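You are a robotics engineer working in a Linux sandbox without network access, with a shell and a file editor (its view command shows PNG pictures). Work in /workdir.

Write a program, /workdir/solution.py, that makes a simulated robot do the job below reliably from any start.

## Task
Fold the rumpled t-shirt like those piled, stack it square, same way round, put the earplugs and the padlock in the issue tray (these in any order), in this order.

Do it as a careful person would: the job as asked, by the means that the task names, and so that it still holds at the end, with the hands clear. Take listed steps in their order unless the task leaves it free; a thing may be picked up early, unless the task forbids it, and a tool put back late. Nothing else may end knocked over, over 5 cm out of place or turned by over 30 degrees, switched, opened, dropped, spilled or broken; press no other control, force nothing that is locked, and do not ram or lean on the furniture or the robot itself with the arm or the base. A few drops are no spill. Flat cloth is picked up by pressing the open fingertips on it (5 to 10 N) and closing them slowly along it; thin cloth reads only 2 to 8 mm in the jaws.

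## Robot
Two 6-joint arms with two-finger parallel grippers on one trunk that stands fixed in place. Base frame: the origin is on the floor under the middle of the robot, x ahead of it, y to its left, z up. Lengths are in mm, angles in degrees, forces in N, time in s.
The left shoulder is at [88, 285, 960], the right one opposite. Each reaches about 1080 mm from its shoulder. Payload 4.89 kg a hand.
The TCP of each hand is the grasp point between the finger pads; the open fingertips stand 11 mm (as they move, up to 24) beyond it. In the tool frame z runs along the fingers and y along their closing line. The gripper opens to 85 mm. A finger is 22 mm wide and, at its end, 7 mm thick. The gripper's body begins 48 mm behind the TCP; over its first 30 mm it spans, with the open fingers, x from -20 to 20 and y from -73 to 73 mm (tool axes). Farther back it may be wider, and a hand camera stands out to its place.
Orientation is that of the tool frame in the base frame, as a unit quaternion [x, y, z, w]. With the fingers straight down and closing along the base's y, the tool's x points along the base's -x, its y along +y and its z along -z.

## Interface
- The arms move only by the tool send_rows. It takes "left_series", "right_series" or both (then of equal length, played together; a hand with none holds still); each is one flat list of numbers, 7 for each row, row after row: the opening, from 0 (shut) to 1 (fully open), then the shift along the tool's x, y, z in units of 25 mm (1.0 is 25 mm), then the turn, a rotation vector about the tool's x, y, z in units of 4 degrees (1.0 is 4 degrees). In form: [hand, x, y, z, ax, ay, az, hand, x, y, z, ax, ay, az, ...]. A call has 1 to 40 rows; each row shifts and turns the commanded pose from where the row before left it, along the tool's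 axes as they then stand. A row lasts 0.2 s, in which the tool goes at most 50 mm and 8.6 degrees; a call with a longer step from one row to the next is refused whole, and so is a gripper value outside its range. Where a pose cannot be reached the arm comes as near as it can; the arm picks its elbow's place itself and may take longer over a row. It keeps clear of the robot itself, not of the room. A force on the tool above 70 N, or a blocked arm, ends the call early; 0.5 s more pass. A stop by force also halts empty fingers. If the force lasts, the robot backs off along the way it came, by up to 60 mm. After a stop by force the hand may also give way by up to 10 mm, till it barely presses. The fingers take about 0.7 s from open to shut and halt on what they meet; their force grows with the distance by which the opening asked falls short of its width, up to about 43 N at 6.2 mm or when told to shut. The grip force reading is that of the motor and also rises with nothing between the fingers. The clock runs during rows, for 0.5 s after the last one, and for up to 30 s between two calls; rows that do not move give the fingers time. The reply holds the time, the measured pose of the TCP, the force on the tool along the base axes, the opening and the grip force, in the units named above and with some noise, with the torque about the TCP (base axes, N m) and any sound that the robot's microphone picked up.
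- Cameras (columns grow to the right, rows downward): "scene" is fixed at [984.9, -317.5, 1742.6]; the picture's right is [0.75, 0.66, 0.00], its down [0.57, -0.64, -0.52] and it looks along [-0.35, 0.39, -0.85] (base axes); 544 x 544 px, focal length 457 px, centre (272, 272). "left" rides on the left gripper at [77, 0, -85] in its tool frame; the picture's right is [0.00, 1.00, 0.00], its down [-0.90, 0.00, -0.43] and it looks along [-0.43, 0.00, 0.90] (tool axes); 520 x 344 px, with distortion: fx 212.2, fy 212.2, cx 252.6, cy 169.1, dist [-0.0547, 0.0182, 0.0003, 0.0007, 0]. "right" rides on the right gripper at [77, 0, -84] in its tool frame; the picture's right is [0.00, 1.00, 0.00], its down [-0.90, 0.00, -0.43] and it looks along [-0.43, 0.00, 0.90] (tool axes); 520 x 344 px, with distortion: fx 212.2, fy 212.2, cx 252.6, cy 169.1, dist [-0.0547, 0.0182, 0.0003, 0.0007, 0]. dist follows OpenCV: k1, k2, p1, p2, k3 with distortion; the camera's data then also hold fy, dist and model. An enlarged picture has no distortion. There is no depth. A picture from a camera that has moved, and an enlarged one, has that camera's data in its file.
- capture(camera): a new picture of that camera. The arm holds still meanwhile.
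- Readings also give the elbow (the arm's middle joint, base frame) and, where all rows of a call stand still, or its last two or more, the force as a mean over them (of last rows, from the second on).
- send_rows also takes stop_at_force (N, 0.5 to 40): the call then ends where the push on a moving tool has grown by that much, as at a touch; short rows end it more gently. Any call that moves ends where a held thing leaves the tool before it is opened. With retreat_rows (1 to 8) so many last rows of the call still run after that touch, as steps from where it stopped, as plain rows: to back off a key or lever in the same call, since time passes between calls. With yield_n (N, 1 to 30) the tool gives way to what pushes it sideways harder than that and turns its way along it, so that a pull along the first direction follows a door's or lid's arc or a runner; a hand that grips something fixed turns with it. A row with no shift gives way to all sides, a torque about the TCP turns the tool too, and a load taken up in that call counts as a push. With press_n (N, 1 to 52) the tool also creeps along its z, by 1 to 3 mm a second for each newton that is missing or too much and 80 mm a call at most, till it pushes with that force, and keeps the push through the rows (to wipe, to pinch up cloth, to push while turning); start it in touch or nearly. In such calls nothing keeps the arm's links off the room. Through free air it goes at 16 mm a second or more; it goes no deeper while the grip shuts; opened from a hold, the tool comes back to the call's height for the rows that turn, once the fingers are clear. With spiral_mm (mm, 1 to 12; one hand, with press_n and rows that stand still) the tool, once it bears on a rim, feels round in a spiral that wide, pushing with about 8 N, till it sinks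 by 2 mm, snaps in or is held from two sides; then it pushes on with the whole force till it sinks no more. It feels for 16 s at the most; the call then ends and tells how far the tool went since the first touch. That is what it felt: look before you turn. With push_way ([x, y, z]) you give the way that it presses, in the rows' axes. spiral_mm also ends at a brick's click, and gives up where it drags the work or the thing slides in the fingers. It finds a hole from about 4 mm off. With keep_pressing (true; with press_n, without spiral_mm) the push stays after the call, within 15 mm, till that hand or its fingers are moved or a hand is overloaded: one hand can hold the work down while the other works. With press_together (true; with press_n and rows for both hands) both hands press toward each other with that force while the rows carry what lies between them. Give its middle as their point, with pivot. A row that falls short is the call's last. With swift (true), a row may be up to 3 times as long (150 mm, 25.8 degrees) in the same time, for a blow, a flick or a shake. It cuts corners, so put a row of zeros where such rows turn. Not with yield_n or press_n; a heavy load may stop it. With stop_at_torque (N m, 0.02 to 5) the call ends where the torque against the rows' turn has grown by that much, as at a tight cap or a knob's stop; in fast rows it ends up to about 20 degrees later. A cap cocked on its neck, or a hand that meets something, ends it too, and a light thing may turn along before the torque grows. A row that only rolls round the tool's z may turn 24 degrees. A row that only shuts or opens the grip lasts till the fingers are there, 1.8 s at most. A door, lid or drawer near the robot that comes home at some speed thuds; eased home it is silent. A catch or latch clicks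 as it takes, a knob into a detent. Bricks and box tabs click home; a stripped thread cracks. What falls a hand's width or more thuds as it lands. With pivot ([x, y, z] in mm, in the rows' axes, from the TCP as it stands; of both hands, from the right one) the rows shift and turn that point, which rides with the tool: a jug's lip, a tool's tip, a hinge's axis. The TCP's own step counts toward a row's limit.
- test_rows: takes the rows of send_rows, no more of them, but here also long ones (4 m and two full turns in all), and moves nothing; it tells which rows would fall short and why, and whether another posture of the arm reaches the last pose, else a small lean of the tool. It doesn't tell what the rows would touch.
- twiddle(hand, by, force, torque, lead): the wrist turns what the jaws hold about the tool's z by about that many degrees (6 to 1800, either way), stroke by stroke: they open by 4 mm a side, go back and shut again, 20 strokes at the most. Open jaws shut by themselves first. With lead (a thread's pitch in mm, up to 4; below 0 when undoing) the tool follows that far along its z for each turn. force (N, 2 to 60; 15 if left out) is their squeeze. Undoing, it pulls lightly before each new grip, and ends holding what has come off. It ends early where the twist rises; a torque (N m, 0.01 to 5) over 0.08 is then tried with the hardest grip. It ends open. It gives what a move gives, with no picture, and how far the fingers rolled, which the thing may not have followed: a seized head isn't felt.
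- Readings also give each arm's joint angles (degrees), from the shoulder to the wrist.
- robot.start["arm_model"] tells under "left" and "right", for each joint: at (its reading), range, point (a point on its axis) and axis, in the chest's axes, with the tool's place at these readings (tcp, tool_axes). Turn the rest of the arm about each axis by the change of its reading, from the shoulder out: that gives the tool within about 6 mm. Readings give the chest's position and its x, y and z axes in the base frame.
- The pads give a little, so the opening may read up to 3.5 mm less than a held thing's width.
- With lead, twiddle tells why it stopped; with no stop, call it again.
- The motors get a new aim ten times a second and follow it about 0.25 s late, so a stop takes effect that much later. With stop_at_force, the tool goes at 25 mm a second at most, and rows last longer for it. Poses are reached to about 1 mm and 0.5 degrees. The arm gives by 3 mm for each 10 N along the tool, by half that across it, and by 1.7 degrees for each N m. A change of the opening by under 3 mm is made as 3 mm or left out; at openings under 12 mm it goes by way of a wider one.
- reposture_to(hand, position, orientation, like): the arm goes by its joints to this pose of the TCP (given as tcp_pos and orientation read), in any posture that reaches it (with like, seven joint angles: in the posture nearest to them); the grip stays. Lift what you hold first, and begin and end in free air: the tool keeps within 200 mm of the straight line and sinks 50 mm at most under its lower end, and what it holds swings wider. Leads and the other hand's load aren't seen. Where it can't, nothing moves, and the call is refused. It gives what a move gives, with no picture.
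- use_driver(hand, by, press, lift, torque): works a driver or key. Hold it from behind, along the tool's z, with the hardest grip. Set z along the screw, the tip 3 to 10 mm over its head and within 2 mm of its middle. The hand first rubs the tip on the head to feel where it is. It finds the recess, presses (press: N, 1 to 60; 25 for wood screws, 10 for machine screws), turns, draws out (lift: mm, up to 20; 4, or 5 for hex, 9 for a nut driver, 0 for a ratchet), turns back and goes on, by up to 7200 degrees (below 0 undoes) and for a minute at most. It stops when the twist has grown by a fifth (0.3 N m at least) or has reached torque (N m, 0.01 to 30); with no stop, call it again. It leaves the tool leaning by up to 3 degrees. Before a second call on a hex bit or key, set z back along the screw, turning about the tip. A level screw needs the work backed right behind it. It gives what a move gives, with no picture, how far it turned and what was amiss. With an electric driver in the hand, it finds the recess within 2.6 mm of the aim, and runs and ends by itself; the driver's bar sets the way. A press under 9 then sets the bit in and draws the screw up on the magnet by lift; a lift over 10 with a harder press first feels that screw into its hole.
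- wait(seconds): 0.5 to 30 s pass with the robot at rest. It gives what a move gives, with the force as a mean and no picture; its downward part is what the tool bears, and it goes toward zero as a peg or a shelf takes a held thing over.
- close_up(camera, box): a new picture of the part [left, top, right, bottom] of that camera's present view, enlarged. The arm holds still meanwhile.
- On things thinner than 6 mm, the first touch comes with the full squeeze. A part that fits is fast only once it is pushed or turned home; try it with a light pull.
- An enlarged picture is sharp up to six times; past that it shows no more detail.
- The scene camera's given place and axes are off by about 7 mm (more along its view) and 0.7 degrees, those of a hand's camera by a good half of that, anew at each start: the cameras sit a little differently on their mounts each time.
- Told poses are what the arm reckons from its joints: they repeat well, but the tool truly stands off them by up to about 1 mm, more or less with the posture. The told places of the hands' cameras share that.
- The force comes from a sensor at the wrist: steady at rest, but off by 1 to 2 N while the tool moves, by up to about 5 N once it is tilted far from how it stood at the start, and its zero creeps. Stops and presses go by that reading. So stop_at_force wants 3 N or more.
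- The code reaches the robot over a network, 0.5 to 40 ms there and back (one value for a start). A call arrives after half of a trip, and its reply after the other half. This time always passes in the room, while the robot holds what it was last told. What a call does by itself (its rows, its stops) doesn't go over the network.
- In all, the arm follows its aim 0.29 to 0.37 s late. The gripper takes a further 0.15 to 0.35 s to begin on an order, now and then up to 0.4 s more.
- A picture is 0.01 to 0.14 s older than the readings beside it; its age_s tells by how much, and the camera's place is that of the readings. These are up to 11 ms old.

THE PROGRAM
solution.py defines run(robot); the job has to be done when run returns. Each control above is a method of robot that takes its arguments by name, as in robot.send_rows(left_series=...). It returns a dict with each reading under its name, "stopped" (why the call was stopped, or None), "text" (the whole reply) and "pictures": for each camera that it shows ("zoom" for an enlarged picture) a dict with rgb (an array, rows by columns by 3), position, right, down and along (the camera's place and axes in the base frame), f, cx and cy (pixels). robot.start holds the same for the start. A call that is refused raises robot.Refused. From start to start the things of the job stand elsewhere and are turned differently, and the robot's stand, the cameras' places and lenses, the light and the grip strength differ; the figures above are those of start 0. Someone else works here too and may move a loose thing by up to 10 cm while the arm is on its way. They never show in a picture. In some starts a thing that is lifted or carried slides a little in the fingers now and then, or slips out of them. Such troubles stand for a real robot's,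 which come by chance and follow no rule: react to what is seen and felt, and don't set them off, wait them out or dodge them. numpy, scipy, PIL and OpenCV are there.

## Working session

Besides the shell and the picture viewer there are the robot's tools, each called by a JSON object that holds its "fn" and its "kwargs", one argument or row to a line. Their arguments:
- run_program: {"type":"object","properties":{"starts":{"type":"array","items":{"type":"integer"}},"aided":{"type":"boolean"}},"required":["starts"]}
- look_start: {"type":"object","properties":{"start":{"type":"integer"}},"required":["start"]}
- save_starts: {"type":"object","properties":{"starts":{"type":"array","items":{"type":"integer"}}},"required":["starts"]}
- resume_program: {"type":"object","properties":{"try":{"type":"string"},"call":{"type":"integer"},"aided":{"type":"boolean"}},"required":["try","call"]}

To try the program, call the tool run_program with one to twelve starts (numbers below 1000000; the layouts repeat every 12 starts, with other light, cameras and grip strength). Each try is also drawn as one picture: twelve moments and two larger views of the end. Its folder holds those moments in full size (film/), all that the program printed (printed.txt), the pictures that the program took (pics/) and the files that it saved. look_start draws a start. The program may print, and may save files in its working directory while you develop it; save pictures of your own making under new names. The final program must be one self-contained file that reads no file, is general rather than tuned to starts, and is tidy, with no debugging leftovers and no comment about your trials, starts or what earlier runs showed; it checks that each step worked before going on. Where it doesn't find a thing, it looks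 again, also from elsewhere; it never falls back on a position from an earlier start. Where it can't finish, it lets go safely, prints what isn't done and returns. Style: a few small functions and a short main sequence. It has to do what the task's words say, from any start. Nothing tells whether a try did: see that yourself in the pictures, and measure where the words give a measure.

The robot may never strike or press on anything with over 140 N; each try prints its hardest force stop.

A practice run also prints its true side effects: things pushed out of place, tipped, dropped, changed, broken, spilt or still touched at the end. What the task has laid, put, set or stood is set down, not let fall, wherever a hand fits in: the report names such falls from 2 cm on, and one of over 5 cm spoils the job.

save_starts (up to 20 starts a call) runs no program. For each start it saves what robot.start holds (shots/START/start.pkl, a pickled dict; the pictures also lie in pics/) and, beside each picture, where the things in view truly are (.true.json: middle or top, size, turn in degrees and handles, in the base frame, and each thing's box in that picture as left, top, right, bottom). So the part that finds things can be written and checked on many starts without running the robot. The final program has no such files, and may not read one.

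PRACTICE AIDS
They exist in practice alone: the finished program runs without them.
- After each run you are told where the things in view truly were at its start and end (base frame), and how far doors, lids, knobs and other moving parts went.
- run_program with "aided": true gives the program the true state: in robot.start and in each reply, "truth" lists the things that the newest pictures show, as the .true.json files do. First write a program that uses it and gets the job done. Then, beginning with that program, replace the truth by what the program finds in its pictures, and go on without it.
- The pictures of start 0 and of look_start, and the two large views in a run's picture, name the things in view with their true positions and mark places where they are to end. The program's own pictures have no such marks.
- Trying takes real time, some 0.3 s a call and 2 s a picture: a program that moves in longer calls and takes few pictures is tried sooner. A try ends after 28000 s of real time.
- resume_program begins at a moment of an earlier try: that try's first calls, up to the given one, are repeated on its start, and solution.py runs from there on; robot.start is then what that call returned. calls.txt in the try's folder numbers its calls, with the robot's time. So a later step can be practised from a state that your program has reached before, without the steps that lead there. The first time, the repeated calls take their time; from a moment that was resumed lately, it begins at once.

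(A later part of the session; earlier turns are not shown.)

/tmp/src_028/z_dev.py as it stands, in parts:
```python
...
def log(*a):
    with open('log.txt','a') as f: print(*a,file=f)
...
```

```bash
cd /workdir && python3 - <<'E'
import glob,re
for f in sorted(glob.glob('runs/02[2-8]_*/log.txt')):
    L=open(f).read().split('\n'); step=''
    for i,l in enumerate(L):
        if '== (' in l: step=l.split('(')[1][:-1]
        if ' again |' in l and ' shut |' in L[i-1]+L[i-2]*('stopped' in L[i-1] or 'CLOSE' in L[i-1]):
            seq=[L[i-1]]; j=i
            while ' again |' in L[j]: seq.append(L[j]); j+=1
            print(f[5:-8],step,' -> '.join(' '.join(re.findall(r'w[\d.]+ g[\d.]+',s))+' t'+re.findall(r't=([\d.]+)',s)[0] for s in seq if 't=' in s))
E
echo; python3 - <<'E'
import glob,re
import numpy as np
R=[]
for f in sorted(glob.glob('/workdir/runs/02[2-8]_*/log.txt')):
    L=open(f).read().split('\n')
    k=[i for i,l in enumerate(L) if 'corner (' in l]
    if not k: continue
    s=[l for l in L[k[0]:k[0]+9] if ' shut |' in l or ' again |' in l]
    t=[l for l in L[k[0]:k[0]+12] if ' taut |' in l]
    R.append((re.findall(r'w([\d.]+) g([\d.]+)',s[-1])[1],len(s),f[14:-8]))
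print(sorted((float(a[0]),float(a[1]),n) for a,n,f in R))
E
```

```text
023_start72 spread w4.4 g30.3 w2.8 g12.3 t110.0 -> w4.4 g29.8 w2.8 g4.6 t116.7 -> w4.4 g29.4 w2.8 g8.8 t122.7 -> w4.4 g29.8 w2.8 g11.5 t128.9
023_start72 tuck_near_side w3.7 g29.9 w4.4 g10.7 t211.6 -> w3.7 g30.1 w3.9 g11.4 t218.1 -> w3.7 g30.4 w3.7 g29.7 t220.4
023_start73 spread w3.9 g28.6 w3.1 g5.5 t93.5 -> w3.9 g28.5 w2.3 g8.2 t100.4 -> w3.9 g28.6 w2.9 g5.4 t106.7 -> w3.9 g28.7 w2.9 g4.1 t113.0
023_start73 tuck_far_side w5.2 g4.1 w3.1 g28.6 t151.0 -> w3.6 g10.7 w3.1 g28.4 t158.1 -> w3.6 g12.1 w3.1 g29.2 t164.2 -> w3.1 g28.2 w3.1 g29.1 t166.9
023_start73 tuck_near_side w3.6 g28.5 w4.7 g5.3 t200.8 -> w3.6 g28.9 w3.6 g28.9 t203.6
023_start73 tuck_lower_half w2.3 g5.1 w3.6 g28.2 t241.1
023_start73 stack w3.6 g10.2 w3.1 g6.5 t326.9
023_start74 spread w4.8 g26.2 w3.2 g10.9 t82.5 -> w4.8 g26.1 w2.8 g10.7 t89.2 -> w4.8 g26.5 w2.8 g12.9 t95.4 -> w4.8 g26.1 w2.8 g14.2 t101.3
023_start74 tuck_far_side w4.8 g6.5 w4.5 g10.3 t152.1 -> w3.5 g11.9 w4.5 g12.9 t159.2 -> w3.5 g16.8 w3.5 g39.7 t165.4
023_start74 tuck_near_side w3.2 g39.5 w4.8 g10.2 t197.8 -> w3.2 g39.4 w4.5 g12.5 t204.3 -> w3.2 g40.1 w4.0 g13.6 t210.3
023_start74 tuck_lower_half w2.8 g5.7 w5.5 g4.5 t239.0 -> w2.5 g17.3 w4.0 g14.6 t246.2
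023_start74 stack w3.5 g39.6 w8.0 g8.4 t324.9 -> w3.5 g39.8 w4.8 g40.1 t327.7
023_start75 spread w4.4 g33.0 w0.0 g3.5 t108.7 -> w4.4 g33.1 w0.0 g1.0 t115.3 -> w4.4 g32.8 w0.0 g0.5 t121.6 -> w4.4 g33.3 w0.4 g0.5 t128.0
023_start75 tuck_far_side w6.8 g4.4 w6.0 g6.0 t190.1 -> w3.6 g10.4 w4.4 g10.0 t197.2 -> w3.2 g32.6 w4.0 g11.3 t203.5 -> w3.2 g32.4 w3.6 g32.8 t205.3
023_start75 tuck_near_side w3.6 g32.6 w5.2 g5.4 t238.2 -> w3.6 g32.2 w3.6 g32.9 t241.9
023_start76 spread w4.4 g34.6 w2.9 g10.0 t74.0 -> w4.4 g34.9 w2.9 g10.7 t81.2 -> w4.4 g35.2 w2.9 g9.8 t87.5 -> w4.4 g35.5 w2.9 g10.8 t93.8
023_start76 tuck_far_side w3.9 g9.0 w6.0 g4.4 t145.9 -> w3.9 g12.7 w3.6 g34.4 t153.1 -> w3.1 g35.0 w3.6 g35.1 t155.6
023_start76 tuck_near_side w5.2 g6.8 w6.8 g5.0 t188.9 -> w3.6 g35.3 w4.4 g11.8 t196.1 -> w3.6 g34.9 w3.6 g34.7 t197.8
023_start77 spread w6.5 g18.0 w2.7 g11.6 t118.8 -> w6.5 g18.7 w2.7 g5.2 t125.8 -> w6.5 g18.3 w2.3 g12.1 t131.9 -> w6.5 g18.8 w1.9 g33.4 t133.6
023_start77 tuck_far_side w5.3 g4.0 w4.2 g32.1 t186.1 -> w3.4 g32.9 w4.2 g32.3 t189.5
023_start77 tuck_near_side w4.2 g10.3 w2.7 g32.8 t222.9 -> w4.2 g13.0 w2.7 g32.8 t229.7
023_start78 spread w5.1 g27.1 w2.7 g11.3 t118.1 -> w5.1 g27.0 w3.2 g7.0 t124.8 -> w5.1 g26.6 w2.7 g10.1 t130.8 -> w5.1 g27.3 w2.7 g11.7 t137.1
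023_start78 tuck_far_side w5.9 g4.4 w4.9 g10.8 t186.6 -> w4.1 g13.4 w4.3 g13.0 t193.5
023_start78 tuck_near_side w4.3 g9.1 w5.9 g4.1 t226.3 -> w4.3 g12.3 w4.1 g12.1 t233.0 -> w4.1 g14.3 w4.1 g15.0 t239.2
023_start78 tuck_lower_half w5.1 g9.3 w4.3 g13.8 t268.9 -> w4.1 g10.9 w4.3 g13.7 t275.8
023_start79 tuck_far_side w3.5 g38.8 w6.5 g5.3 t162.3 -> w3.5 g38.7 w3.5 g39.1 t165.3
023_start79 tuck_near_side w5.2 g4.7 w5.2 g6.3 t199.1 -> w3.2 g39.1 w3.5 g38.3 t201.8
023_start79 tuck_lower_half w2.0 g38.7 w5.5 g7.5 t231.6 -> w2.0 g38.6 w4.5 g24.2 t234.4
023_start80 tuck_far_side w4.0 g15.3 w4.4 g10.9 t160.2 -> w4.0 g15.6 w4.0 g14.0 t167.0
023_start80 tuck_near_side w3.2 g40.7 w5.2 g4.9 t200.3 -> w3.2 g41.1 w4.0 g10.8 t211.8 -> w3.2 g40.3 w4.0 g14.6 t217.9
023_start80 tuck_lower_half w2.8 g5.9 w4.4 g41.3 t248.1 -> w2.4 g15.0 w4.4 g40.8 t255.3
023_start80 stack w6.4 g24.5 w3.2 g10.5 t330.9 -> w6.4 g24.1 w3.2 g10.9 t338.1
023_start81 spread w4.8 g21.5 w3.6 g11.6 t116.5 -> w4.8 g21.0 w2.4 g11.8 t123.2 -> w4.8 g20.8 w2.1 g32.8 t124.8
023_start81 tuck_far_side w5.7 g5.5 w5.7 g4.0 t174.8 -> w3.9 g10.0 w3.9 g9.9 t181.9 -> w3.6 g11.9 w3.9 g12.2 t188.0 -> w3.3 g32.8 w3.9 g12.1 t194.5
023_start81 tuck_near_side w6.3 g10.7 w6.9 g5.1 t228.5 -> w4.8 g32.5 w3.6 g32.3 t231.8
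023_start81 tuck_lower_half w4.5 g32.3 w6.0 g5.3 t262.1 -> w4.5 g32.7 w3.9 g9.2 t269.2
023_start82 tuck_far_side w5.5 g5.6 w3.1 g39.9 t150.7 -> w3.5 g14.3 w3.1 g40.0 t157.3
023_start82 tuck_near_side w3.1 g40.3 w3.5 g10.2 t191.9 -> w3.1 g40.1 w3.5 g10.7 t198.5 -> w3.1 g39.6 w3.1 g10.7 t204.6 -> w3.1 g39.7 w3.1 g10.9 t210.8
023_start82 tuck_lower_half w5.5 g8.2 w6.6 g17.8 t240.6 -> w3.1 g39.7 w6.6 g18.1 t243.5
023_start83 spread w5.2 g24.2 w3.1 g6.9 t93.2 -> w5.2 g23.6 w2.9 g7.1 t100.3 -> w5.2 g24.5 w2.9 g7.6 t106.4 -> w5.2 g23.9 w2.9 g8.2 t112.7
023_start83 tuck_far_side w3.6 g23.7 w6.0 g2.8 t164.7 -> w3.6 g23.9 w4.0 g7.5 t171.4 -> w3.6 g23.7 w3.1 g24.0 t174.1
023_start83 tuck_near_side w5.5 g3.2 w3.6 g23.8 t207.8 -> w3.6 g9.1 w3.6 g23.6 t214.4 -> w3.1 g24.3 w3.6 g24.2 t216.7
023_start83 tuck_lower_half w7.6 g6.0 w3.1 g23.6 t246.8 -> w3.6 g5.8 w3.1 g23.9 t253.6
024_start84 spread w7.4 g7.0 w85.0 g0.1 t95.9 -> w5.5 g13.2 w85.0 g0.0 t98.3
024_start84 spread w5.1 g12.2 w2.7 g3.1 t113.8 -> w5.1 g12.8 w2.7 g4.2 t121.3 -> w5.1 g12.4 w2.3 g7.2 t127.5 -> w5.1 g12.4 w2.7 g4.2 t133.7
024_start84 tuck_lower_half w3.5 g5.4 w7.4 g7.7 t244.5 -> w2.3 g3.2 w4.7 g19.9 t251.5
024_start85 tuck_far_side w4.4 g7.4 w4.8 g5.6 t178.5 -> w4.1 g14.0 w3.2 g42.4 t185.2
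024_start85 tuck_near_side w4.4 g6.8 w3.2 g42.6 t219.1 -> w4.1 g13.5 w3.2 g42.6 t225.6
024_start85 tuck_lower_half w7.7 g8.0 w5.3 g10.9 t256.5 -> w4.4 g42.4 w3.6 g43.2 t260.1
024_start86 spread w4.8 g31.0 w3.2 g8.3 t113.4 -> w4.8 g30.7 w2.9 g4.7 t120.5 -> w4.8 g30.9 w2.1 g30.4 t122.3
024_start86 tuck_far_side w6.8 g2.9 w4.0 g7.9 t179.1 -> w4.0 g8.4 w3.2 g31.0 t186.2 -> w3.2 g30.7 w3.2 g31.0 t187.8
024_start86 tuck_near_side w4.8 g6.4 w3.2 g30.4 t221.5 -> w4.0 g8.1 w3.2 g30.9 t228.2 -> w3.6 g11.1 w3.2 g31.2 t234.5 -> w4.0 g7.6 w3.2 g31.0 t240.9
024_start86 tuck_lower_half w2.1 g31.2 w6.5 g4.7 t270.7 -> w2.1 g30.9 w4.0 g10.9 t277.9
024_start87 spread w4.5 g38.8 w3.1 g7.4 t125.0 -> w4.5 g38.8 w2.4 g13.1 t132.1
024_start87 tuck_far_side w4.9 g7.0 w3.5 g39.0 t187.0 -> w3.1 g38.2 w3.5 g39.0 t189.7
024_start87 tuck_near_side w5.6 g5.2 w3.5 g38.6 t223.3 -> w3.1 g38.7 w3.5 g38.6 t225.5
024_start88 spread w4.3 g32.6 w2.7 g8.8 t115.3 -> w4.3 g33.1 w2.7 g10.1 t121.8 -> w4.3 g33.3 w2.7 g11.7 t127.8 -> w4.3 g32.6 w2.7 g11.8 t134.1
024_start88 tuck_far_side w6.6 g5.0 w3.9 g32.2 t189.1 -> w4.3 g8.8 w3.9 g32.2 t195.4 -> w3.9 g10.9 w3.9 g32.6 t201.6 -> w3.9 g11.7 w3.9 g33.0 t207.7
024_start88 tuck_lower_half w3.5 g3.8 w5.9 g8.2 t267.5 -> w2.3 g8.5 w3.9 g33.2 t274.6
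024_start88 stack w2.3 g5.2 w2.3 g32.7 t348.9 -> w2.3 g5.6 w2.3 g32.7 t356.5
024_start89 spread w4.5 g32.9 w2.8 g8.5 t114.0 -> w4.5 g32.9 w2.8 g5.2 t120.5 -> w4.5 g32.9 w2.4 g10.4 t126.8 -> w4.5 g33.0 w2.8 g4.9 t133.0
024_start89 tuck_far_side w5.9 g4.4 w4.9 g6.3 t187.4 -> w3.1 g32.7 w3.1 g32.9 t189.7
024_start89 tuck_near_side w4.5 g10.4 w3.5 g12.4 t223.2 -> w3.8 g11.7 w3.1 g32.8 t229.9 -> w3.8 g13.7 w3.1 g32.5 t236.0
024_start89 tuck_lower_half w2.8 g14.1 w6.3 g7.8 t265.5 -> w2.8 g13.9 w4.9 g32.7 t267.8
024_start90 tuck_far_side w4.1 g9.2 w5.2 g4.8 t166.6 -> w3.6 g13.9 w3.6 g33.8 t173.7
024_start90 tuck_near_side w5.2 g6.5 w2.8 g33.9 t207.4 -> w3.6 g13.6 w2.8 g33.2 t214.1
024_start91 tuck_far_side w4.1 g11.8 w3.5 g39.2 t179.3 -> w3.5 g15.0 w3.5 g38.8 t186.1
024_start91 tuck_near_side w4.1 g39.1 w5.1 g4.8 t219.2 -> w4.1 g38.6 w3.5 g13.0 t230.8
024_start91 stack w3.5 g3.7 w4.1 g8.5 t334.1 -> w2.4 g38.5 w3.2 g8.7 t342.0
024_start92 tuck_far_side w3.2 g43.3 w4.0 g9.3 t169.3 -> w3.2 g42.7 w3.6 g15.6 t176.0
024_start92 tuck_near_side w4.4 g10.2 w4.8 g8.3 t209.2 -> w4.0 g14.8 w4.0 g13.1 t216.1
024_start92 tuck_lower_half w2.9 g5.9 w4.8 g7.4 t246.1 -> w2.3 g6.4 w4.4 g13.3 t253.2
024_start92 stack w5.2 g9.3 w2.0 g43.0 t328.3 -> w3.6 g42.7 w2.0 g43.1 t331.8
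024_start93 spread w6.0 g7.0 w85.2 g0.1 t115.2 -> w4.4 g32.7 w85.2 g0.1 t117.5
024_start93 spread w4.4 g32.6 w4.1 g11.3 t133.0 -> w4.4 g32.8 w2.7 g9.5 t141.0 -> w4.4 g33.3 w2.7 g10.1 t147.2 -> w4.4 g32.4 w3.2 g10.1 t153.7
024_start93 tuck_far_side w6.8 g4.4 w6.0 g3.9 t207.1 -> w4.4 g32.4 w3.6 g10.1 t213.8 -> w4.4 g32.7 w3.2 g33.0 t215.6
024_start93 tuck_near_side w4.1 g9.3 w4.8 g7.8 t249.2 -> w4.1 g12.1 w4.1 g10.4 t256.3 -> w3.2 g32.4 w4.1 g12.0 t262.6 -> w3.2 g32.7 w3.6 g32.5 t264.2
024_start93 tuck_lower_half w6.0 g8.6 w4.4 g32.9 t293.9 -> w4.1 g32.8 w4.4 g32.7 t297.8
024_start94 spread w6.1 g21.3 w3.2 g8.2 t114.4 -> w6.1 g21.1 w3.2 g8.1 t120.9 -> w6.1 g21.2 w3.2 g7.1 t127.2 -> w6.1 g21.3 w3.2 g8.0 t133.3
024_start94 tuck_far_side w3.5 g27.1 w5.1 g2.5 t185.2 -> w3.5 g26.4 w3.2 g26.5 t187.3
024_start94 tuck_near_side w5.1 g4.7 w4.5 g7.6 t221.5 -> w3.5 g26.9 w4.0 g9.5 t228.6 -> w3.5 g26.9 w4.0 g10.9 t234.7 -> w3.5 g26.6 w3.2 g26.8 t237.4
024_start94 tuck_lower_half w6.7 g7.3 w6.4 g5.1 t267.5 -> w4.5 g26.7 w3.2 g26.9 t270.3
024_start94 stack w7.2 g9.0 w3.5 g27.1 t358.2 -> w6.1 g14.6 w3.5 g26.8 t365.1
024_start95 spread w4.9 g31.8 w2.9 g11.0 t113.8 -> w4.9 g31.8 w2.3 g11.1 t120.5 -> w4.9 g31.5 w2.9 g5.7 t126.6 -> w4.9 g31.4 w2.3 g10.3 t132.9
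024_start95 tuck_far_side w5.2 g5.7 w4.0 g11.1 t188.4 -> w3.2 g32.3 w3.6 g31.6 t190.8
024_start95 tuck_near_side w4.3 g9.1 w4.9 g6.6 t224.2 -> w4.0 g10.3 w4.3 g9.3 t231.3 -> w4.0 g12.0 w4.0 g11.2 t237.6 -> w4.0 g12.3 w4.0 g11.4 t243.9
024_start95 tuck_lower_half w6.5 g19.1 w6.8 g8.7 t273.6 -> w6.5 g19.2 w4.3 g32.2 t276.0
024_start95 stack w4.9 g31.6 w7.6 g10.8 t354.2 -> w4.9 g32.5 w6.5 g19.9 t357.7
025_start100 spread w4.2 g38.1 w2.7 g11.1 t110.4 -> w4.2 g37.3 w2.7 g6.4 t117.5 -> w4.2 g37.4 w2.3 g12.3 t123.8 -> w4.2 g37.6 w2.7 g6.1 t130.1
025_start100 tuck_far_side w3.4 g37.8 w4.6 g7.8 t187.8 -> w3.4 g37.5 w4.2 g12.1 t194.3 -> w3.4 g38.1 w3.0 g37.6 t196.5
025_start100 tuck_near_side w4.6 g7.0 w4.2 g8.1 t231.2 -> w3.4 g13.7 w3.4 g13.4 t237.7
025_start100 tuck_lower_half w2.7 g11.1 w7.2 g8.5 t268.6 -> w1.9 g38.2 w5.7 g37.8 t271.2
025_start100 stack w7.2 g9.8 w5.7 g6.9 t356.6 -> w5.3 g37.5 w3.0 g37.5 t359.1
025_start101 tuck_near_side w3.5 g41.4 w3.8 g5.8 t219.2 -> w3.5 g41.8 w3.5 g14.5 t225.9
025_start101 tuck_lower_half w2.4 g42.2 w4.9 g12.0 t255.7 -> w2.4 g41.5 w3.5 g41.6 t258.6
025_start102 tuck_far_side w4.8 g3.4 w4.8 g3.7 t162.1 -> w3.6 g22.9 w3.6 g6.7 t169.1 -> w3.6 g23.2 w3.6 g5.7 t175.3 -> w3.6 g22.6 w3.6 g5.8 t181.5
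025_start102 tuck_near_side w5.6 g3.8 w6.4 g3.5 t214.9 -> w3.6 g23.1 w3.6 g22.8 t217.5
025_start103 spread w4.1 g32.3 w3.5 g10.6 t112.4 -> w4.1 g32.5 w3.2 g8.1 t119.5 -> w4.1 g32.8 w3.2 g8.0 t125.8 -> w4.1 g32.8 w3.2 g8.7 t132.1
025_start103 tuck_far_side w4.3 g7.7 w4.9 g8.5 t186.5 -> w4.1 g11.6 w4.1 g32.6 t193.7 -> w4.1 g12.9 w4.1 g32.8 t200.0 -> w3.5 g33.6 w4.1 g33.1 t202.3
025_start103 tuck_near_side w5.2 g7.0 w4.9 g3.8 t235.7 -> w3.5 g32.6 w4.1 g9.6 t242.8 -> w3.5 g32.3 w4.1 g12.1 t249.1 -> w3.5 g33.0 w4.1 g12.7 t255.4
025_start103 tuck_lower_half w6.4 g5.1 w3.5 g12.7 t285.7 -> w4.1 g13.0 w4.1 g9.3 t292.8
025_start104 spread w4.8 g29.9 w2.9 g6.9 t129.8 -> w4.8 g30.3 w2.6 g10.9 t136.5 -> w4.8 g29.6 w2.9 g5.0 t142.7 -> w4.8 g29.5 w2.6 g10.2 t148.9
025_start104 tuck_far_side w3.2 g29.9 w5.1 g5.2 t205.2 -> w3.2 g30.0 w3.5 g12.2 t211.6 -> w3.2 g29.6 w3.5 g10.2 t217.6 -> w3.2 g29.8 w2.9 g29.3 t219.2
025_start104 tuck_near_side w3.8 g10.9 w6.4 g5.9 t252.3 -> w3.5 g30.0 w4.5 g29.4 t255.2
025_start104 tuck_lower_half w4.5 g7.5 w4.5 g29.8 t284.3 -> w3.2 g10.3 w4.5 g30.2 t291.2
025_start104 stack w6.1 g9.3 w3.2 g29.6 t365.6 -> w4.8 g29.3 w3.2 g29.8 t369.0
025_start105 spread w4.0 g8.7 w85.1 g0.1 t100.5 -> w4.0 g14.9 w85.1 g0.2 t107.6
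025_start105 tuck_far_side w4.9 g9.7 w2.3 g41.3 t173.9 -> w4.0 g12.3 w2.3 g40.8 t180.6 -> w4.0 g16.2 w2.3 g40.7 t186.7
025_start105 tuck_near_side w4.3 g9.9 w2.3 g8.3 t220.8 -> w4.0 g13.2 w2.3 g6.8 t227.9 -> w4.0 g12.8 w2.9 g5.5 t234.2 -> w4.0 g15.3 w2.9 g5.8 t240.5
025_start105 tuck_lower_half w4.9 g9.4 w4.3 g7.3 t271.9 -> w3.6 g14.2 w3.6 g14.0 t278.7
025_start105 stack w6.5 g7.7 w3.6 g40.8 t356.0 -> w4.0 g40.2 w3.6 g40.8 t358.9
025_start106 tuck_far_side w5.1 g4.3 w4.8 g4.6 t196.3 -> w3.1 g38.0 w3.7 g38.1 t199.1
025_start106 tuck_near_side w3.7 g37.9 w5.4 g4.6 t234.9 -> w3.7 g38.2 w3.7 g38.2 t237.7
025_start107 spread w4.8 g32.6 w3.2 g7.0 t110.2 -> w4.8 g31.5 w2.9 g9.6 t116.8 -> w4.8 g31.9 w2.9 g10.7 t123.0 -> w4.8 g31.8 w2.9 g12.3 t129.2
025_start107 tuck_far_side w4.4 g6.8 w6.8 g3.2 t185.4 -> w4.0 g10.4 w2.9 g5.1 t192.4 -> w3.6 g12.4 w2.3 g10.1 t198.7 -> w3.2 g32.0 w2.9 g5.4 t204.9
025_start107 tuck_near_side w5.6 g3.4 w2.3 g27.8 t240.0 -> w3.6 g32.0 w2.3 g27.4 t243.2
025_start107 tuck_lower_half w3.6 g32.5 w6.0 g3.4 t273.6 -> w3.6 g32.2 w3.6 g9.4 t280.2
025_start107 stack w6.8 g12.0 w6.8 g11.5 t357.9 -> w6.0 g14.4 w4.4 g32.2 t365.2
025_start96 spread w5.3 g29.7 w2.6 g3.5 t111.3 -> w5.3 g30.0 w3.3 g5.8 t118.0 -> w5.3 g29.9 w2.6 g8.5 t124.3 -> w5.3 g29.3 w2.3 g29.4 t126.1
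025_start96 tuck_far_side w3.6 g29.5 w6.9 g5.7 t200.3 -> w3.6 g29.6 w4.3 g30.3 t203.2
025_start96 tuck_near_side w5.9 g6.3 w3.6 g29.7 t236.5 -> w3.6 g30.2 w3.6 g30.1 t239.6
025_start97 spread w4.7 g20.5 w3.5 g4.0 t117.1 -> w4.7 g20.9 w2.7 g6.3 t123.8 -> w4.7 g20.8 w2.7 g7.1 t130.0 -> w4.7 g21.0 w2.7 g8.0 t136.3
025_start97 tuck_near_side w3.9 g20.8 w4.7 g3.8 t222.1 -> w3.9 g20.3 w3.1 g20.2 t224.8
025_start98 spread w4.3 g35.2 w2.9 g9.5 t111.8 -> w4.3 g34.9 w2.9 g5.5 t118.8 -> w4.3 g35.3 w2.3 g11.7 t125.0 -> w4.3 g34.8 w2.3 g15.5 t131.1
025_start98 tuck_far_side w5.6 g6.6 w5.6 g4.0 t185.5 -> w3.6 g34.8 w3.6 g35.1 t189.0
025_start98 tuck_near_side w5.6 g3.5 w5.9 g6.1 t222.4 -> w4.0 g10.3 w3.6 g34.9 t229.5 -> w3.6 g14.7 w3.6 g34.4 t235.8
025_start98 tuck_lower_half w6.5 g5.4 w7.2 g9.8 t265.8 -> w3.2 g8.0 w4.3 g34.7 t273.0
025_start98 stack w5.9 g5.7 w2.3 g34.4 t349.5 -> w3.6 g34.6 w2.3 g34.4 t353.0
025_start99 spread w4.0 g32.4 w2.9 g7.2 t124.4 -> w4.0 g32.1 w2.0 g36.6 t127.2
025_start99 tuck_far_side w5.5 g4.1 w3.3 g37.3 t182.2 -> w4.0 g36.6 w3.3 g37.1 t184.8
025_start99 tuck_near_side w4.0 g7.5 w4.4 g12.1 t218.1 -> w3.5 g13.3 w4.0 g12.9 t224.8 -> w3.5 g13.0 w3.5 g37.0 t227.3
026_start108 tuck_far_side w4.0 g9.7 w3.6 g35.1 t164.7 -> w3.6 g13.9 w3.6 g34.9 t171.4
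026_start108 tuck_near_side w3.6 g34.4 w6.5 g3.3 t204.6 -> w3.6 g34.7 w4.0 g34.9 t207.7
026_start108 tuck_lower_half w7.6 g8.3 w5.2 g4.6 t239.1 -> w5.2 g34.9 w3.6 g13.1 t246.3
026_start108 stack w6.5 g3.8 w7.6 g8.4 t320.4 -> w3.6 g11.9 w4.0 g34.9 t327.6
026_start109 tuck_far_side w3.6 g39.9 w4.3 g8.8 t189.7 -> w3.6 g39.7 w4.0 g14.2 t196.4
026_start109 tuck_near_side w4.3 g9.1 w4.0 g12.4 t230.3 -> w4.0 g14.0 w3.6 g16.5 t237.1
026_start109 stack w4.9 g39.7 w4.9 g10.2 t341.6 -> w4.9 g39.8 w4.3 g12.5 t348.5
026_start110 spread w5.1 g37.6 w2.7 g10.4 t112.8 -> w5.1 g37.5 w2.1 g37.9 t115.4
026_start110 tuck_far_side w3.9 g9.4 w5.1 g6.2 t192.6 -> w3.6 g13.0 w3.6 g37.3 t199.5
026_start110 tuck_near_side w3.6 g37.7 w4.5 g10.3 t233.4 -> w3.6 g37.9 w3.9 g12.9 t240.1 -> w3.6 g38.0 w3.9 g14.1 t246.3
026_start110 tuck_lower_half w2.1 g37.4 w5.7 g7.2 t276.8 -> w2.1 g37.5 w3.6 g37.2 t280.3
026_start111 spread w6.8 g12.6 w84.8 g0.1 t98.5 -> w6.0 g20.7 w84.8 g0.1 t101.5
026_start111 tuck_far_side w3.6 g25.4 w4.4 g8.6 t185.6 -> w3.6 g25.8 w3.9 g25.9 t188.9
026_start111 tuck_near_side w5.2 g3.9 w6.8 g4.9 t222.2 -> w3.9 g10.4 w3.6 g26.1 t229.4 -> w3.9 g9.2 w3.6 g26.2 t235.7 -> w3.9 g9.3 w3.6 g26.1 t241.7
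026_start111 tuck_lower_half w2.3 g26.1 w4.4 g7.8 t271.6 -> w2.3 g26.0 w4.4 g8.1 t278.7
026_start111 stack w2.1 g26.1 w8.3 g12.4 t383.1 -> w2.1 g25.4 w7.3 g25.7 t386.0
026_start112 tuck_far_side w4.3 g7.4 w4.8 g6.5 t195.1 -> w3.6 g12.1 w3.6 g33.5 t201.8 -> w3.1 g33.9 w3.6 g33.6 t203.9
026_start112 tuck_near_side w5.5 g4.3 w5.3 g6.9 t237.8 -> w4.1 g10.8 w4.1 g33.7 t244.7 -> w3.6 g12.6 w4.1 g33.6 t251.0 -> w3.1 g33.2 w4.1 g33.7 t253.3
026_start112 tuck_lower_half w6.5 g8.2 w6.0 g8.3 t283.7 -> w3.6 g33.7 w4.1 g33.8 t286.9
026_start112 stack w5.3 g7.9 w3.1 g34.0 t366.5 -> w3.6 g33.8 w3.1 g33.5 t369.9
026_start113 spread w6.5 g13.0 w3.1 g4.4 t107.9 -> w6.5 g13.0 w2.9 g6.0 t115.8 -> w6.5 g12.8 w2.9 g7.6 t122.1 -> w6.5 g12.7 w2.9 g8.5 t128.2
026_start113 tuck_near_side w4.1 g21.0 w6.5 g4.6 t235.9 -> w4.1 g21.2 w3.6 g20.9 t238.8
026_start113 tuck_lower_half w7.7 g4.8 w4.1 g21.0 t269.1 -> w3.1 g20.7 w4.1 g20.7 t271.5
026_start113 stack w6.0 g11.3 w4.1 g20.9 t345.3 -> w5.3 g21.1 w4.1 g21.2 t348.3
026_start114 tuck_far_side w4.5 g9.2 w3.5 g14.5 t164.3 -> w4.0 g13.8 w3.5 g14.8 t171.0
026_start114 tuck_near_side w5.2 g5.1 w4.5 g9.8 t206.2 -> w3.5 g43.5 w4.0 g15.2 t212.9
026_start115 spread w5.5 g17.3 w2.9 g6.3 t117.1 -> w5.5 g17.5 w2.9 g3.9 t123.8 -> w5.5 g17.3 w2.9 g7.6 t130.1 -> w5.5 g17.3 w2.9 g3.8 t136.4
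026_start115 tuck_far_side w7.9 g7.4 w4.0 g8.0 t213.2 -> w5.5 g24.7 w3.1 g24.7 t215.7
026_start115 tuck_near_side w3.6 g24.6 w6.0 g5.5 t249.3 -> w3.6 g24.8 w4.0 g7.8 t256.1 -> w3.6 g24.5 w3.1 g24.7 t258.1
026_start115 tuck_lower_half w6.5 g2.4 w4.8 g24.7 t287.9 -> w2.4 g6.6 w4.8 g24.8 t295.0
026_start115 tuck_lower_half w4.0 g7.8 w4.8 g24.7 t307.0 -> w3.6 g7.7 w4.8 g24.8 t314.2
026_start115 stack w6.0 g7.8 w2.4 g24.6 t390.1 -> w4.8 g24.9 w2.4 g24.8 t393.2
026_start116 tuck_near_side w4.1 g15.5 w4.1 g7.4 t214.1 -> w4.1 g15.5 w3.5 g16.0 t220.6
026_start116 tuck_lower_half w7.2 g9.1 w3.5 g43.6 t250.2 -> w4.9 g43.5 w3.5 g44.1 t252.7
026_start117 tuck_far_side w6.0 g5.6 w4.0 g9.6 t189.4 -> w4.0 g9.8 w4.0 g12.2 t196.6 -> w3.6 g11.9 w3.6 g32.7 t202.7 -> w3.2 g32.9 w3.6 g33.1 t205.4
026_start117 stack w6.0 g4.1 w3.2 g32.5 t339.7 -> w4.4 g33.0 w3.2 g32.7 t343.6
026_start118 spread w6.8 g11.0 w85.1 g0.0 t95.7 -> w6.1 g19.2 w85.1 g0.0 t98.7
026_start118 spread w6.1 g18.4 w3.0 g9.2 t114.7 -> w6.1 g19.0 w3.0 g9.1 t121.4 -> w6.1 g18.5 w3.0 g8.5 t127.5 -> w6.1 g18.9 w3.0 g8.8 t133.8
026_start118 tuck_far_side w5.3 g4.6 w5.3 g6.1 t184.4 -> w4.2 g12.6 w4.2 g9.0 t191.5 -> w3.4 g12.2 w4.2 g10.1 t197.8 -> w3.0 g31.8 w4.2 g11.8 t204.1
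026_start118 tuck_near_side w5.3 g7.8 w5.7 g4.2 t237.5 -> w3.4 g31.9 w4.2 g11.0 t244.7 -> w3.4 g32.2 w4.2 g11.7 t250.9 -> w3.4 g31.3 w3.4 g32.1 t253.2
026_start118 tuck_lower_half w2.3 g13.2 w3.4 g9.3 t283.3 -> w2.3 g13.8 w3.4 g7.5 t290.4
026_start119 spread w5.1 g34.9 w5.1 g5.0 t119.2 -> w5.1 g35.2 w2.9 g8.1 t125.8 -> w5.1 g34.8 w2.6 g34.6 t127.4
026_start119 tuck_far_side w4.5 g6.4 w6.4 g7.7 t183.4 -> w3.8 g9.6 w3.5 g34.8 t190.4 -> w3.5 g12.8 w3.5 g35.0 t196.6 -> w3.2 g34.5 w3.5 g35.0 t199.1
026_start119 tuck_near_side w4.8 g7.0 w5.1 g5.5 t231.9 -> w3.8 g10.4 w3.8 g8.1 t238.7 -> w3.5 g13.6 w3.8 g11.9 t244.9 -> w3.5 g13.2 w3.8 g13.2 t251.2
026_start119 tuck_lower_half w4.8 g34.8 w7.0 g7.3 t281.2 -> w4.8 g34.7 w4.8 g20.5 t283.7
026_start119 stack w3.8 g35.1 w7.0 g6.5 t359.3 -> w3.8 g34.6 w3.5 g34.7 t362.2
027_start120 spread w4.8 g40.5 w2.8 g11.4 t113.2 -> w4.8 g40.6 w2.8 g7.1 t119.8 -> w4.8 g40.4 w2.4 g13.2 t126.0
027_start120 tuck_near_side w4.0 g10.6 w3.6 g13.0 t212.5 -> w3.6 g13.7 w3.6 g12.3 t219.7 -> w3.6 g14.0 w3.6 g16.8 t226.4
027_start120 tuck_lower_half w5.6 g9.1 w6.0 g5.2 t258.4 -> w3.6 g40.7 w4.4 g11.0 t265.5
027_start121 spread w3.6 g27.4 w2.9 g10.3 t108.8 -> w3.6 g27.9 w2.9 g5.1 t115.5 -> w3.6 g27.8 w2.9 g8.4 t121.8 -> w3.6 g27.9 w2.9 g4.6 t128.1
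027_start121 tuck_far_side w4.3 g7.1 w2.9 g27.7 t182.3 -> w4.0 g10.9 w2.9 g27.7 t189.0 -> w3.2 g28.0 w2.9 g27.5 t191.7
027_start121 tuck_near_side w6.8 g4.9 w5.6 g4.3 t226.7 -> w4.0 g10.5 w4.0 g8.8 t233.2 -> w3.2 g27.6 w4.0 g10.2 t239.5 -> w3.2 g28.1 w3.6 g27.6 t242.4
027_start121 tuck_lower_half w5.9 g9.1 w3.6 g28.0 t272.3 -> w4.9 g27.5 w3.6 g27.2 t274.8
027_start121 stack w4.9 g7.1 w5.6 g18.1 t353.0 -> w3.6 g10.3 w5.6 g18.3 t360.8
027_start122 spread w4.8 g25.9 w2.4 g8.3 t117.8 -> w4.8 g25.5 w2.4 g5.7 t124.8 -> w4.8 g25.7 w2.9 g4.2 t131.0 -> w4.8 g25.5 w1.9 g25.8 t132.8
027_start122 tuck_far_side w3.6 g26.0 w5.5 g3.2 t188.3 -> w3.6 g25.7 w4.0 g9.0 t194.8 -> w3.6 g25.5 w4.0 g9.4 t200.7 -> w3.6 g25.7 w3.6 g26.1 t203.1
027_start122 tuck_near_side w6.5 g4.3 w6.0 g3.7 t237.2 -> w4.0 g7.6 w3.6 g8.9 t245.1 -> w4.0 g9.1 w3.6 g7.5 t251.1 -> w3.6 g26.0 w3.1 g25.7 t253.5
027_start122 tuck_lower_half w2.4 g25.6 w7.9 g6.4 t282.9 -> w2.4 g25.5 w4.3 g25.4 t286.2
027_start122 tuck_lower_half w7.9 g11.7 w4.3 g26.2 t299.0 -> w7.6 g12.2 w4.3 g25.7 t301.9
027_start122 stack w6.5 g6.1 w7.9 g8.2 t375.7 -> w4.3 g25.7 w6.5 g13.6 t383.3
027_start123 tuck_far_side w5.6 g7.1 w4.7 g7.8 t165.1 -> w4.0 g12.9 w4.0 g13.1 t172.3 -> w3.7 g16.8 w4.0 g13.1 t178.5
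027_start123 tuck_near_side w4.3 g9.2 w5.9 g4.3 t211.5 -> w3.7 g13.8 w3.7 g14.5 t218.8
027_start123 tuck_lower_half w4.3 g7.4 w5.6 g6.7 t248.6 -> w2.8 g8.0 w3.7 g44.1 t255.6
027_start124 spread w5.0 g30.6 w2.6 g11.7 t125.3 -> w5.0 g30.8 w2.0 g30.9 t127.9
027_start124 tuck_far_side w6.3 g4.4 w3.6 g31.0 t184.0 -> w4.0 g11.1 w3.6 g31.0 t190.7 -> w3.6 g12.2 w3.6 g30.8 t196.8 -> w3.6 g12.6 w3.6 g30.8 t203.0
027_start124 tuck_near_side w3.6 g30.8 w5.6 g3.5 t236.5 -> w3.6 g30.3 w3.6 g10.3 t243.4 -> w3.6 g31.1 w3.6 g7.5 t249.6 -> w3.6 g30.5 w3.6 g7.7 t256.2
027_start124 tuck_lower_half w3.6 g30.4 w7.3 g6.1 t285.9 -> w3.6 g31.1 w4.3 g31.0 t288.8
027_start124 stack w2.3 g6.1 w4.0 g30.9 t365.5 -> w2.3 g31.0 w4.0 g31.0 t368.1
027_start125 spread w4.5 g39.1 w3.3 g8.4 t109.9 -> w4.5 g38.1 w2.7 g11.5 t117.0 -> w4.5 g38.9 w2.7 g5.6 t123.1 -> w4.5 g38.5 w2.4 g12.2 t129.4
027_start125 tuck_far_side w4.5 g4.8 w5.1 g6.0 t182.7 -> w3.6 g11.4 w3.9 g11.1 t189.8 -> w3.6 g15.9 w3.9 g15.1 t196.1
027_start125 tuck_near_side w4.8 g6.8 w5.7 g5.6 t229.5 -> w3.3 g38.7 w3.9 g11.5 t236.7 -> w3.3 g39.2 w3.9 g14.1 t242.8
027_start125 tuck_lower_half w3.6 g39.2 w6.0 g6.7 t273.0 -> w3.6 g38.4 w4.5 g38.7 t276.8
027_start125 stack w6.9 g16.0 w3.3 g12.0 t349.6 -> w6.9 g15.8 w2.7 g37.9 t352.3
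027_start126 spread w5.2 g30.8 w2.3 g10.2 t132.8 -> w5.2 g31.0 w2.1 g30.8 t135.5
027_start126 tuck_far_side w4.4 g8.3 w4.8 g3.7 t190.4 -> w4.0 g10.4 w3.6 g7.3 t197.1 -> w4.0 g11.0 w3.1 g31.0 t203.3 -> w4.0 g11.7 w3.1 g31.2 t209.4
027_start126 tuck_near_side w4.4 g5.2 w4.4 g7.1 t243.2 -> w4.0 g11.0 w4.0 g11.1 t249.9 -> w3.1 g30.7 w3.1 g30.8 t252.7
027_start127 spread w4.6 g26.4 w3.0 g12.2 t110.6 -> w4.6 g26.9 w2.7 g27.0 t112.8
027_start127 tuck_far_side w4.9 g5.4 w6.1 g3.1 t164.6 -> w3.4 g26.6 w4.2 g26.7 t167.0
027_start127 tuck_near_side w3.4 g26.8 w6.1 g5.9 t199.8 -> w3.4 g26.5 w4.6 g8.5 t206.6 -> w3.4 g26.9 w3.4 g26.6 t208.4
027_start127 tuck_lower_half w6.1 g4.0 w3.4 g27.2 t238.4 -> w2.3 g7.0 w3.4 g27.3 t246.3
027_start127 tuck_lower_half w6.8 g11.3 w3.4 g26.8 t258.2 -> w6.1 g16.4 w3.4 g27.0 t261.0
027_start128 tuck_far_side w6.0 g3.5 w4.0 g22.7 t215.8 -> w4.0 g7.2 w4.0 g22.7 t222.5 -> w3.6 g22.5 w4.0 g22.8 t224.9
027_start128 tuck_near_side w6.8 g2.7 w3.6 g23.4 t257.8 -> w3.6 g23.0 w3.6 g23.1 t259.6
027_start128 tuck_lower_half w6.0 g16.5 w6.0 g9.9 t288.8 -> w6.0 g16.3 w4.0 g22.7 t291.9
027_start128 stack w6.0 g3.7 w4.0 g21.1 t366.6 -> w3.6 g8.6 w4.0 g21.1 t374.2
027_start129 spread w4.0 g37.6 w3.6 g12.8 t111.6 -> w4.0 g37.6 w2.7 g37.5 t115.0
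027_start129 tuck_far_side w6.1 g4.3 w4.8 g4.0 t167.1 -> w3.1 g37.7 w2.7 g37.6 t169.3
027_start129 tuck_near_side w4.8 g4.7 w2.7 g38.0 t204.5 -> w4.0 g11.3 w2.7 g37.9 t211.2 -> w3.6 g14.5 w2.7 g38.2 t217.4
027_start129 tuck_lower_half w2.3 g12.8 w3.6 g37.9 t247.2 -> w2.3 g6.9 w3.6 g38.1 t254.3
027_start130 spread w7.1 g6.6 w85.3 g0.1 t99.0 -> w4.8 g34.0 w85.3 g0.1 t101.7
027_start130 spread w4.4 g33.7 w2.3 g10.0 t117.7 -> w4.4 g33.9 w2.3 g7.3 t125.3 -> w4.4 g34.1 w2.1 g33.9 t126.9
027_start130 tuck_near_side w5.7 g4.4 w2.1 g34.1 t209.2 -> w4.0 g12.2 w2.1 g33.6 t215.9 -> w3.6 g14.3 w2.1 g34.0 t221.9
027_start130 stack w6.7 g5.8 w4.4 g3.7 t327.1 -> w4.8 g33.6 w3.1 g14.0 t334.6
027_start131 spread w4.4 g33.8 w2.8 g8.0 t113.7 -> w4.4 g34.1 w2.8 g6.4 t120.7 -> w4.4 g33.6 w2.8 g9.2 t126.8 -> w4.4 g34.3 w2.8 g10.1 t133.1
027_start131 tuck_far_side w4.0 g8.1 w5.2 g3.6 t189.0 -> w3.6 g12.8 w2.8 g6.4 t196.0 -> w4.0 g8.5 w2.4 g10.9 t202.3 -> w3.6 g14.1 w2.4 g6.1 t208.6
027_start131 tuck_near_side w4.0 g12.1 w2.0 g33.3 t242.8 -> w3.6 g13.9 w2.0 g34.0 t249.5
027_start131 tuck_lower_half w5.6 g3.8 w5.2 g6.9 t280.1 -> w4.0 g34.0 w4.0 g33.7 t283.5
027_start131 stack w6.4 g7.5 w6.0 g12.7 t361.6 -> w4.8 g33.7 w4.8 g33.5 t364.8
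028_start132 spread w6.7 g10.4 w85.1 g0.1 t99.9 -> w6.4 g14.0 w85.1 g0.1 t102.8
028_start132 spread w6.1 g13.3 w4.0 g7.1 t117.8 -> w6.1 g13.8 w2.9 g22.9 t120.5
028_start132 tuck_far_side w4.0 g22.7 w7.7 g5.2 t194.7 -> w4.0 g23.0 w4.5 g7.5 t201.4 -> w4.0 g23.1 w4.5 g7.5 t207.7 -> w4.0 g22.9 w4.0 g23.0 t210.2
028_start132 tuck_near_side w3.5 g23.2 w5.1 g4.6 t244.1 -> w3.5 g22.9 w3.5 g22.8 t247.1
028_start133 tuck_far_side w4.0 g11.7 w3.3 g8.7 t193.0 -> w3.5 g15.5 w2.9 g10.6 t199.7 -> w3.5 g15.7 w2.9 g12.1 t206.0 -> w3.5 g16.3 w2.9 g12.6 t212.1
028_start133 tuck_near_side w4.4 g9.7 w2.9 g40.8 t258.3 -> w4.0 g13.8 w2.9 g40.5 t265.4
028_start133 tuck_lower_half w6.8 g7.0 w5.3 g7.2 t304.9 -> w4.4 g40.8 w3.3 g41.1 t307.7
028_start133 stack w5.5 g8.6 w4.4 g40.9 t387.2 -> w4.4 g40.8 w4.4 g40.7 t390.7
028_start134 spread w5.6 g18.9 w2.4 g12.4 t114.4 -> w5.6 g19.3 w2.4 g6.6 t121.5 -> w5.6 g19.2 w2.8 g4.9 t127.8 -> w5.6 g19.3 w2.4 g11.4 t134.1
028_start134 tuck_far_side w6.4 g3.8 w5.2 g5.6 t190.2 -> w4.0 g8.7 w3.6 g30.5 t197.1 -> w4.0 g11.4 w3.6 g31.0 t203.4 -> w4.0 g12.2 w3.6 g30.6 t210.7
028_start134 tuck_near_side w4.4 g6.6 w6.4 g3.9 t244.3 -> w3.2 g30.8 w3.2 g30.4 t247.1
028_start134 tuck_lower_half w2.4 g5.1 w5.6 g5.5 t277.0 -> w2.4 g5.1 w4.0 g10.1 t284.1
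028_start135 tuck_far_side w3.9 g14.8 w6.5 g6.5 t182.6 -> w3.9 g14.8 w4.4 g12.0 t189.7 -> w3.9 g14.0 w3.9 g13.8 t195.8
028_start135 tuck_lower_half w4.7 g25.8 w6.5 g8.6 t259.8 -> w4.7 g25.8 w3.9 g39.9 t263.0
028_start135 stack w2.9 g39.5 w3.9 g7.1 t339.0 -> w2.9 g39.9 w3.1 g40.1 t341.6
028_start136 tuck_far_side w4.4 g5.5 w3.6 g37.5 t165.8 -> w3.6 g11.8 w3.6 g36.9 t172.5 -> w3.2 g37.7 w3.6 g38.1 t174.6
028_start136 tuck_near_side w6.0 g4.7 w4.4 g8.1 t208.0 -> w4.1 g12.3 w3.6 g12.5 t214.9 -> w4.1 g13.5 w3.6 g15.3 t221.2
028_start136 tuck_lower_half w6.5 g20.1 w7.1 g4.1 t251.1 -> w6.5 g19.5 w4.1 g12.2 t258.7
028_start136 stack w5.6 g7.4 w6.5 g8.3 t336.6 -> w3.6 g37.8 w4.4 g38.3 t340.6
028_start137 spread w7.3 g10.6 w84.7 g0.0 t99.0 -> w6.3 g13.6 w84.7 g0.1 t102.1
028_start137 spread w6.3 g13.3 w2.8 g6.6 t119.3 -> w6.3 g13.4 w2.8 g7.2 t126.5 -> w6.3 g13.3 w2.4 g8.8 t132.8 -> w6.3 g13.3 w2.8 g4.2 t139.1
028_start137 tuck_far_side w5.9 g5.0 w4.5 g24.0 t193.5 -> w3.5 g23.2 w4.5 g23.7 t195.7
028_start137 tuck_near_side w3.5 g23.3 w4.9 g5.2 t229.9 -> w3.5 g23.8 w3.8 g8.3 t237.1 -> w3.5 g23.7 w3.8 g9.5 t243.4 -> w3.5 g23.4 w3.5 g24.2 t245.9
028_start137 tuck_lower_half w5.9 g12.5 w3.5 g24.2 t276.0 -> w5.9 g13.5 w3.5 g23.5 t278.9
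028_start137 stack w4.5 g7.8 w7.3 g20.8 t357.2 -> w3.8 g23.6 w7.3 g20.7 t360.1
028_start138 spread w7.2 g10.9 w85.1 g0.1 t117.9 -> w5.9 g13.3 w85.1 g0.0 t120.8
028_start138 spread w5.6 g21.8 w3.6 g6.1 t135.3 -> w5.2 g21.9 w3.6 g5.2 t142.5 -> w5.2 g22.1 w2.9 g21.5 t144.1
028_start138 tuck_near_side w5.9 g3.6 w4.9 g14.3 t228.6 -> w4.0 g22.2 w4.9 g13.9 t231.1
028_start138 tuck_lower_half w2.3 g9.0 w4.0 g21.7 t261.6 -> w2.3 g4.8 w4.0 g21.8 t268.3
028_start138 stack w6.5 g11.9 w6.5 g14.5 t355.0 -> w5.6 g21.7 w6.5 g15.1 t357.3
028_start139 spread w6.0 g9.9 w84.8 g0.1 t102.8 -> w5.3 g24.1 w84.8 g0.0 t105.6
028_start139 spread w4.8 g23.8 w3.2 g3.1 t121.4 -> w4.8 g23.6 w2.4 g6.6 t128.3 -> w4.8 g23.5 w2.4 g4.1 t134.8 -> w4.8 g24.0 w2.4 g3.3 t141.0
028_start139 tuck_far_side w4.1 g8.6 w4.1 g8.8 t194.8 -> w3.6 g23.9 w3.6 g23.8 t197.7
028_start139 tuck_lower_half w5.3 g24.1 w6.0 g9.3 t258.4 -> w5.3 g23.9 w4.8 g23.5 t261.4
028_start139 stack w7.1 g8.3 w7.7 g5.9 t335.8 -> w6.0 g12.9 w4.8 g23.1 t342.6
028_start140 spread w4.9 g31.7 w2.9 g7.1 t120.7 -> w4.9 g31.7 w2.9 g11.6 t127.4 -> w4.9 g31.6 w2.9 g5.9 t133.8 -> w4.9 g31.9 w2.9 g9.9 t140.1
028_start140 tuck_far_side w4.1 g7.5 w6.4 g2.9 t194.9 -> w3.5 g12.1 w3.2 g10.4 t201.6 -> w3.5 g9.1 w3.2 g10.7 t207.8 -> w3.5 g8.2 w3.2 g9.7 t213.9
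028_start140 tuck_near_side w4.1 g10.3 w4.1 g9.6 t247.6 -> w4.1 g11.5 w3.5 g11.8 t254.8 -> w3.5 g31.9 w3.2 g32.0 t257.4
028_start140 tuck_lower_half w4.9 g32.1 w6.4 g7.1 t287.6 -> w4.9 g31.5 w4.1 g9.2 t294.7
028_start140 stack w4.1 g10.4 w7.2 g8.3 t370.0 -> w3.5 g12.8 w5.2 g31.9 t377.6
028_start142 tuck_far_side w6.4 g3.4 w3.2 g14.0 t160.9 -> w3.5 g35.0 w3.2 g13.5 t163.4
028_start142 tuck_near_side w4.8 g6.6 w4.8 g3.9 t197.0 -> w3.8 g11.0 w3.5 g10.0 t203.7 -> w3.8 g14.1 w3.5 g9.4 t209.9 -> w3.8 g13.2 w2.9 g34.3 t211.5
028_start142 tuck_lower_half w3.8 g4.1 w5.1 g5.6 t250.7 -> w2.6 g8.4 w3.5 g13.0 t258.7
028_start142 stack w3.2 g34.3 w7.0 g8.7 t339.8 -> w3.2 g34.7 w5.1 g35.0 t342.8
028_start143 spread w4.4 g31.2 w2.4 g6.4 t118.0 -> w4.4 g31.8 w2.4 g6.2 t125.9 -> w4.4 g31.7 w2.4 g6.6 t132.1 -> w4.4 g31.6 w2.4 g5.6 t138.3

[(1.9, 25.8, 4), (1.9, 33.4, 4), (1.9, 34.5, 1), (1.9, 35.0, 1), (1.9, 36.7, 1), (2.0, 22.9, 1), (2.0, 30.9, 2), (2.0, 36.6, 2), (2.0, 37.8, 1), (2.0, 39.8, 1), (2.0, 42.8, 1), (2.1, 25.9, 1), (2.1, 30.4, 3), (2.1, 30.8, 2), (2.1, 32.8, 3), (2.1, 33.9, 3), (2.1, 37.9, 2), (2.1, 39.6, 1), (2.3, 10.3, 4), (2.3, 13.2, 1), (2.3, 15.5, 4), (2.3, 16.4, 1), (2.3, 28.6, 1), (2.3, 29.4, 4), (2.3, 42.1, 1), (2.4, 3.3, 4), (2.4, 5.6, 4), (2.4, 11.4, 4), (2.4, 12.2, 4), (2.4, 13.1, 2), (2.4, 13.2, 3), (2.4, 14.4, 1), (2.4, 14.8, 1), (2.4, 22.4, 1), (2.5, 13.1, 1), (2.5, 16.1, 1), (2.6, 10.2, 4), (2.6, 34.6, 3), (2.7, 4.2, 4), (2.7, 6.1, 4), (2.7, 8.0, 4), (2.7, 11.7, 4), (2.7, 11.8, 4), (2.7, 19.6, 1), (2.7, 27.0, 2), (2.7, 37.5, 2), (2.8, 4.2, 4), (2.8, 4.9, 4), (2.8, 10.1, 4), (2.8, 11.5, 4), (2.8, 13.6, 1), (2.8, 14.2, 4), (2.8, 17.2, 1), (2.8, 43.6, 1), (2.9, 3.8, 4), (2.9, 4.1, 4), (2.9, 4.6, 4), (2.9, 8.2, 4), (2.9, 8.5, 4), (2.9, 9.9, 4), (2.9, 10.8, 4), (2.9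, 12.3, 4), (2.9, 21.5, 3), (2.9, 22.9, 2), (3.0, 8.8, 4), (3.1, 17.0, 1), (3.2, 8.0, 4), (3.2, 8.7, 4), (3.2, 10.1, 4), (3.2, 15.6, 1), (3.2, 32.3, 1), (3.6, 32.4, 5)]
```

```bash
cd /workdir && grep -n "" runs/028_start143/calls.txt | sed -n '108,116p' | cut -c1-200; python3 - <<'E'
import glob,re
import numpy as np
R=[]
for f in sorted(glob.glob('/workdir/runs/02[3-8]_*/log.txt')):
    L=open(f).read().split('\n')
    k=[i for i,l in enumerate(L) if 'corner (' in l]
    if not k: continue
    t=[l for l in L[k[0]:k[0]+22] if ' taut |' in l]
    if not t: continue
    v=[np.array(eval(x)) for x in re.findall(r'\[[-\d, ]+\]',t[0])]
    wg=re.findall(r'w([\d.]+) g([\d.]+)',t[0])
    ln=[int(re.findall(r'length \((\d+)',l)[0]) for l in L if ' length (' in l]
    R.append((round(np.linalg.norm(v[0]-v[2])),round(np.linalg.norm(v[3][:2])),float(wg[1][1]),float(wg[1][0]),ln[:4],f[14:-8].replace('_start',':')))
R.sort()
print(np.percentile([r[0] for r in R],[0,5,25,50,75,95,100]))
for r in R[:8]+R[-14:]: print(r)
E
```

```text
108:108 175.6 s send_rows
109:109 177.2 s send_rows
110:110 178.2 s send_rows
111:111 180.3 s send_rows
112:112 181.1 s send_rows
113:113 182.8 s send_rows
114:114 185.4 s send_rows
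115:115 187.2 s send_rows
116:116 188.2 s send_rows
[526.   531.1  540.   544.5  550.   556.45 565.  ]
(526, 5, 42.7, 2.3, [587, 655], '024:92')
(530, 6, 30.9, 2.0, [558, 652], '028:134')
(530, 7, 25.0, 1.9, [601, 599, 613], '026:115')
(530, 7, 40.1, 2.3, [541, 627, 633], '026:109')
(532, 7, 37.1, 1.9, [549, 654], '024:91')
(533, 6, 33.1, 3.2, [563], '023:75')
(533, 6, 44.1, 2.8, [567, 659], '027:123')
(534, 6, 33.6, 2.0, [612, 654], '024:90')
(551, 6, 26.1, 2.7, [612, 649], '027:127')
(552, 2, 11.9, 2.0, [534], '023:79')
(552, 4, 8.7, 3.5, [583, 654], '025:103')
(552, 5, 20.3, 2.4, [549, 622, 646], '026:113')
(553, 4, 13.0, 2.7, [555, 651], '024:88')
(554, 5, 6.0, 3.6, [633], '023:73')
(554, 5, 10.9, 4.2, [542, 658], '025:100')
(554, 7, 43.4, 2.5, [639, 651], '026:114')
(555, 5, 16.2, 3.2, [556], '023:74')
(556, 6, 40.2, 2.0, [563, 649], '027:120')
(557, 3, 33.3, 2.1, [573, 646], '027:130')
(557, 4, 5.6, 3.6, [556, 659], '027:121')
(565, 0, 0.1, 0.4, [], '028:143')
(565, 4, 6.3, 3.5, [547, 643], '024:84')
```

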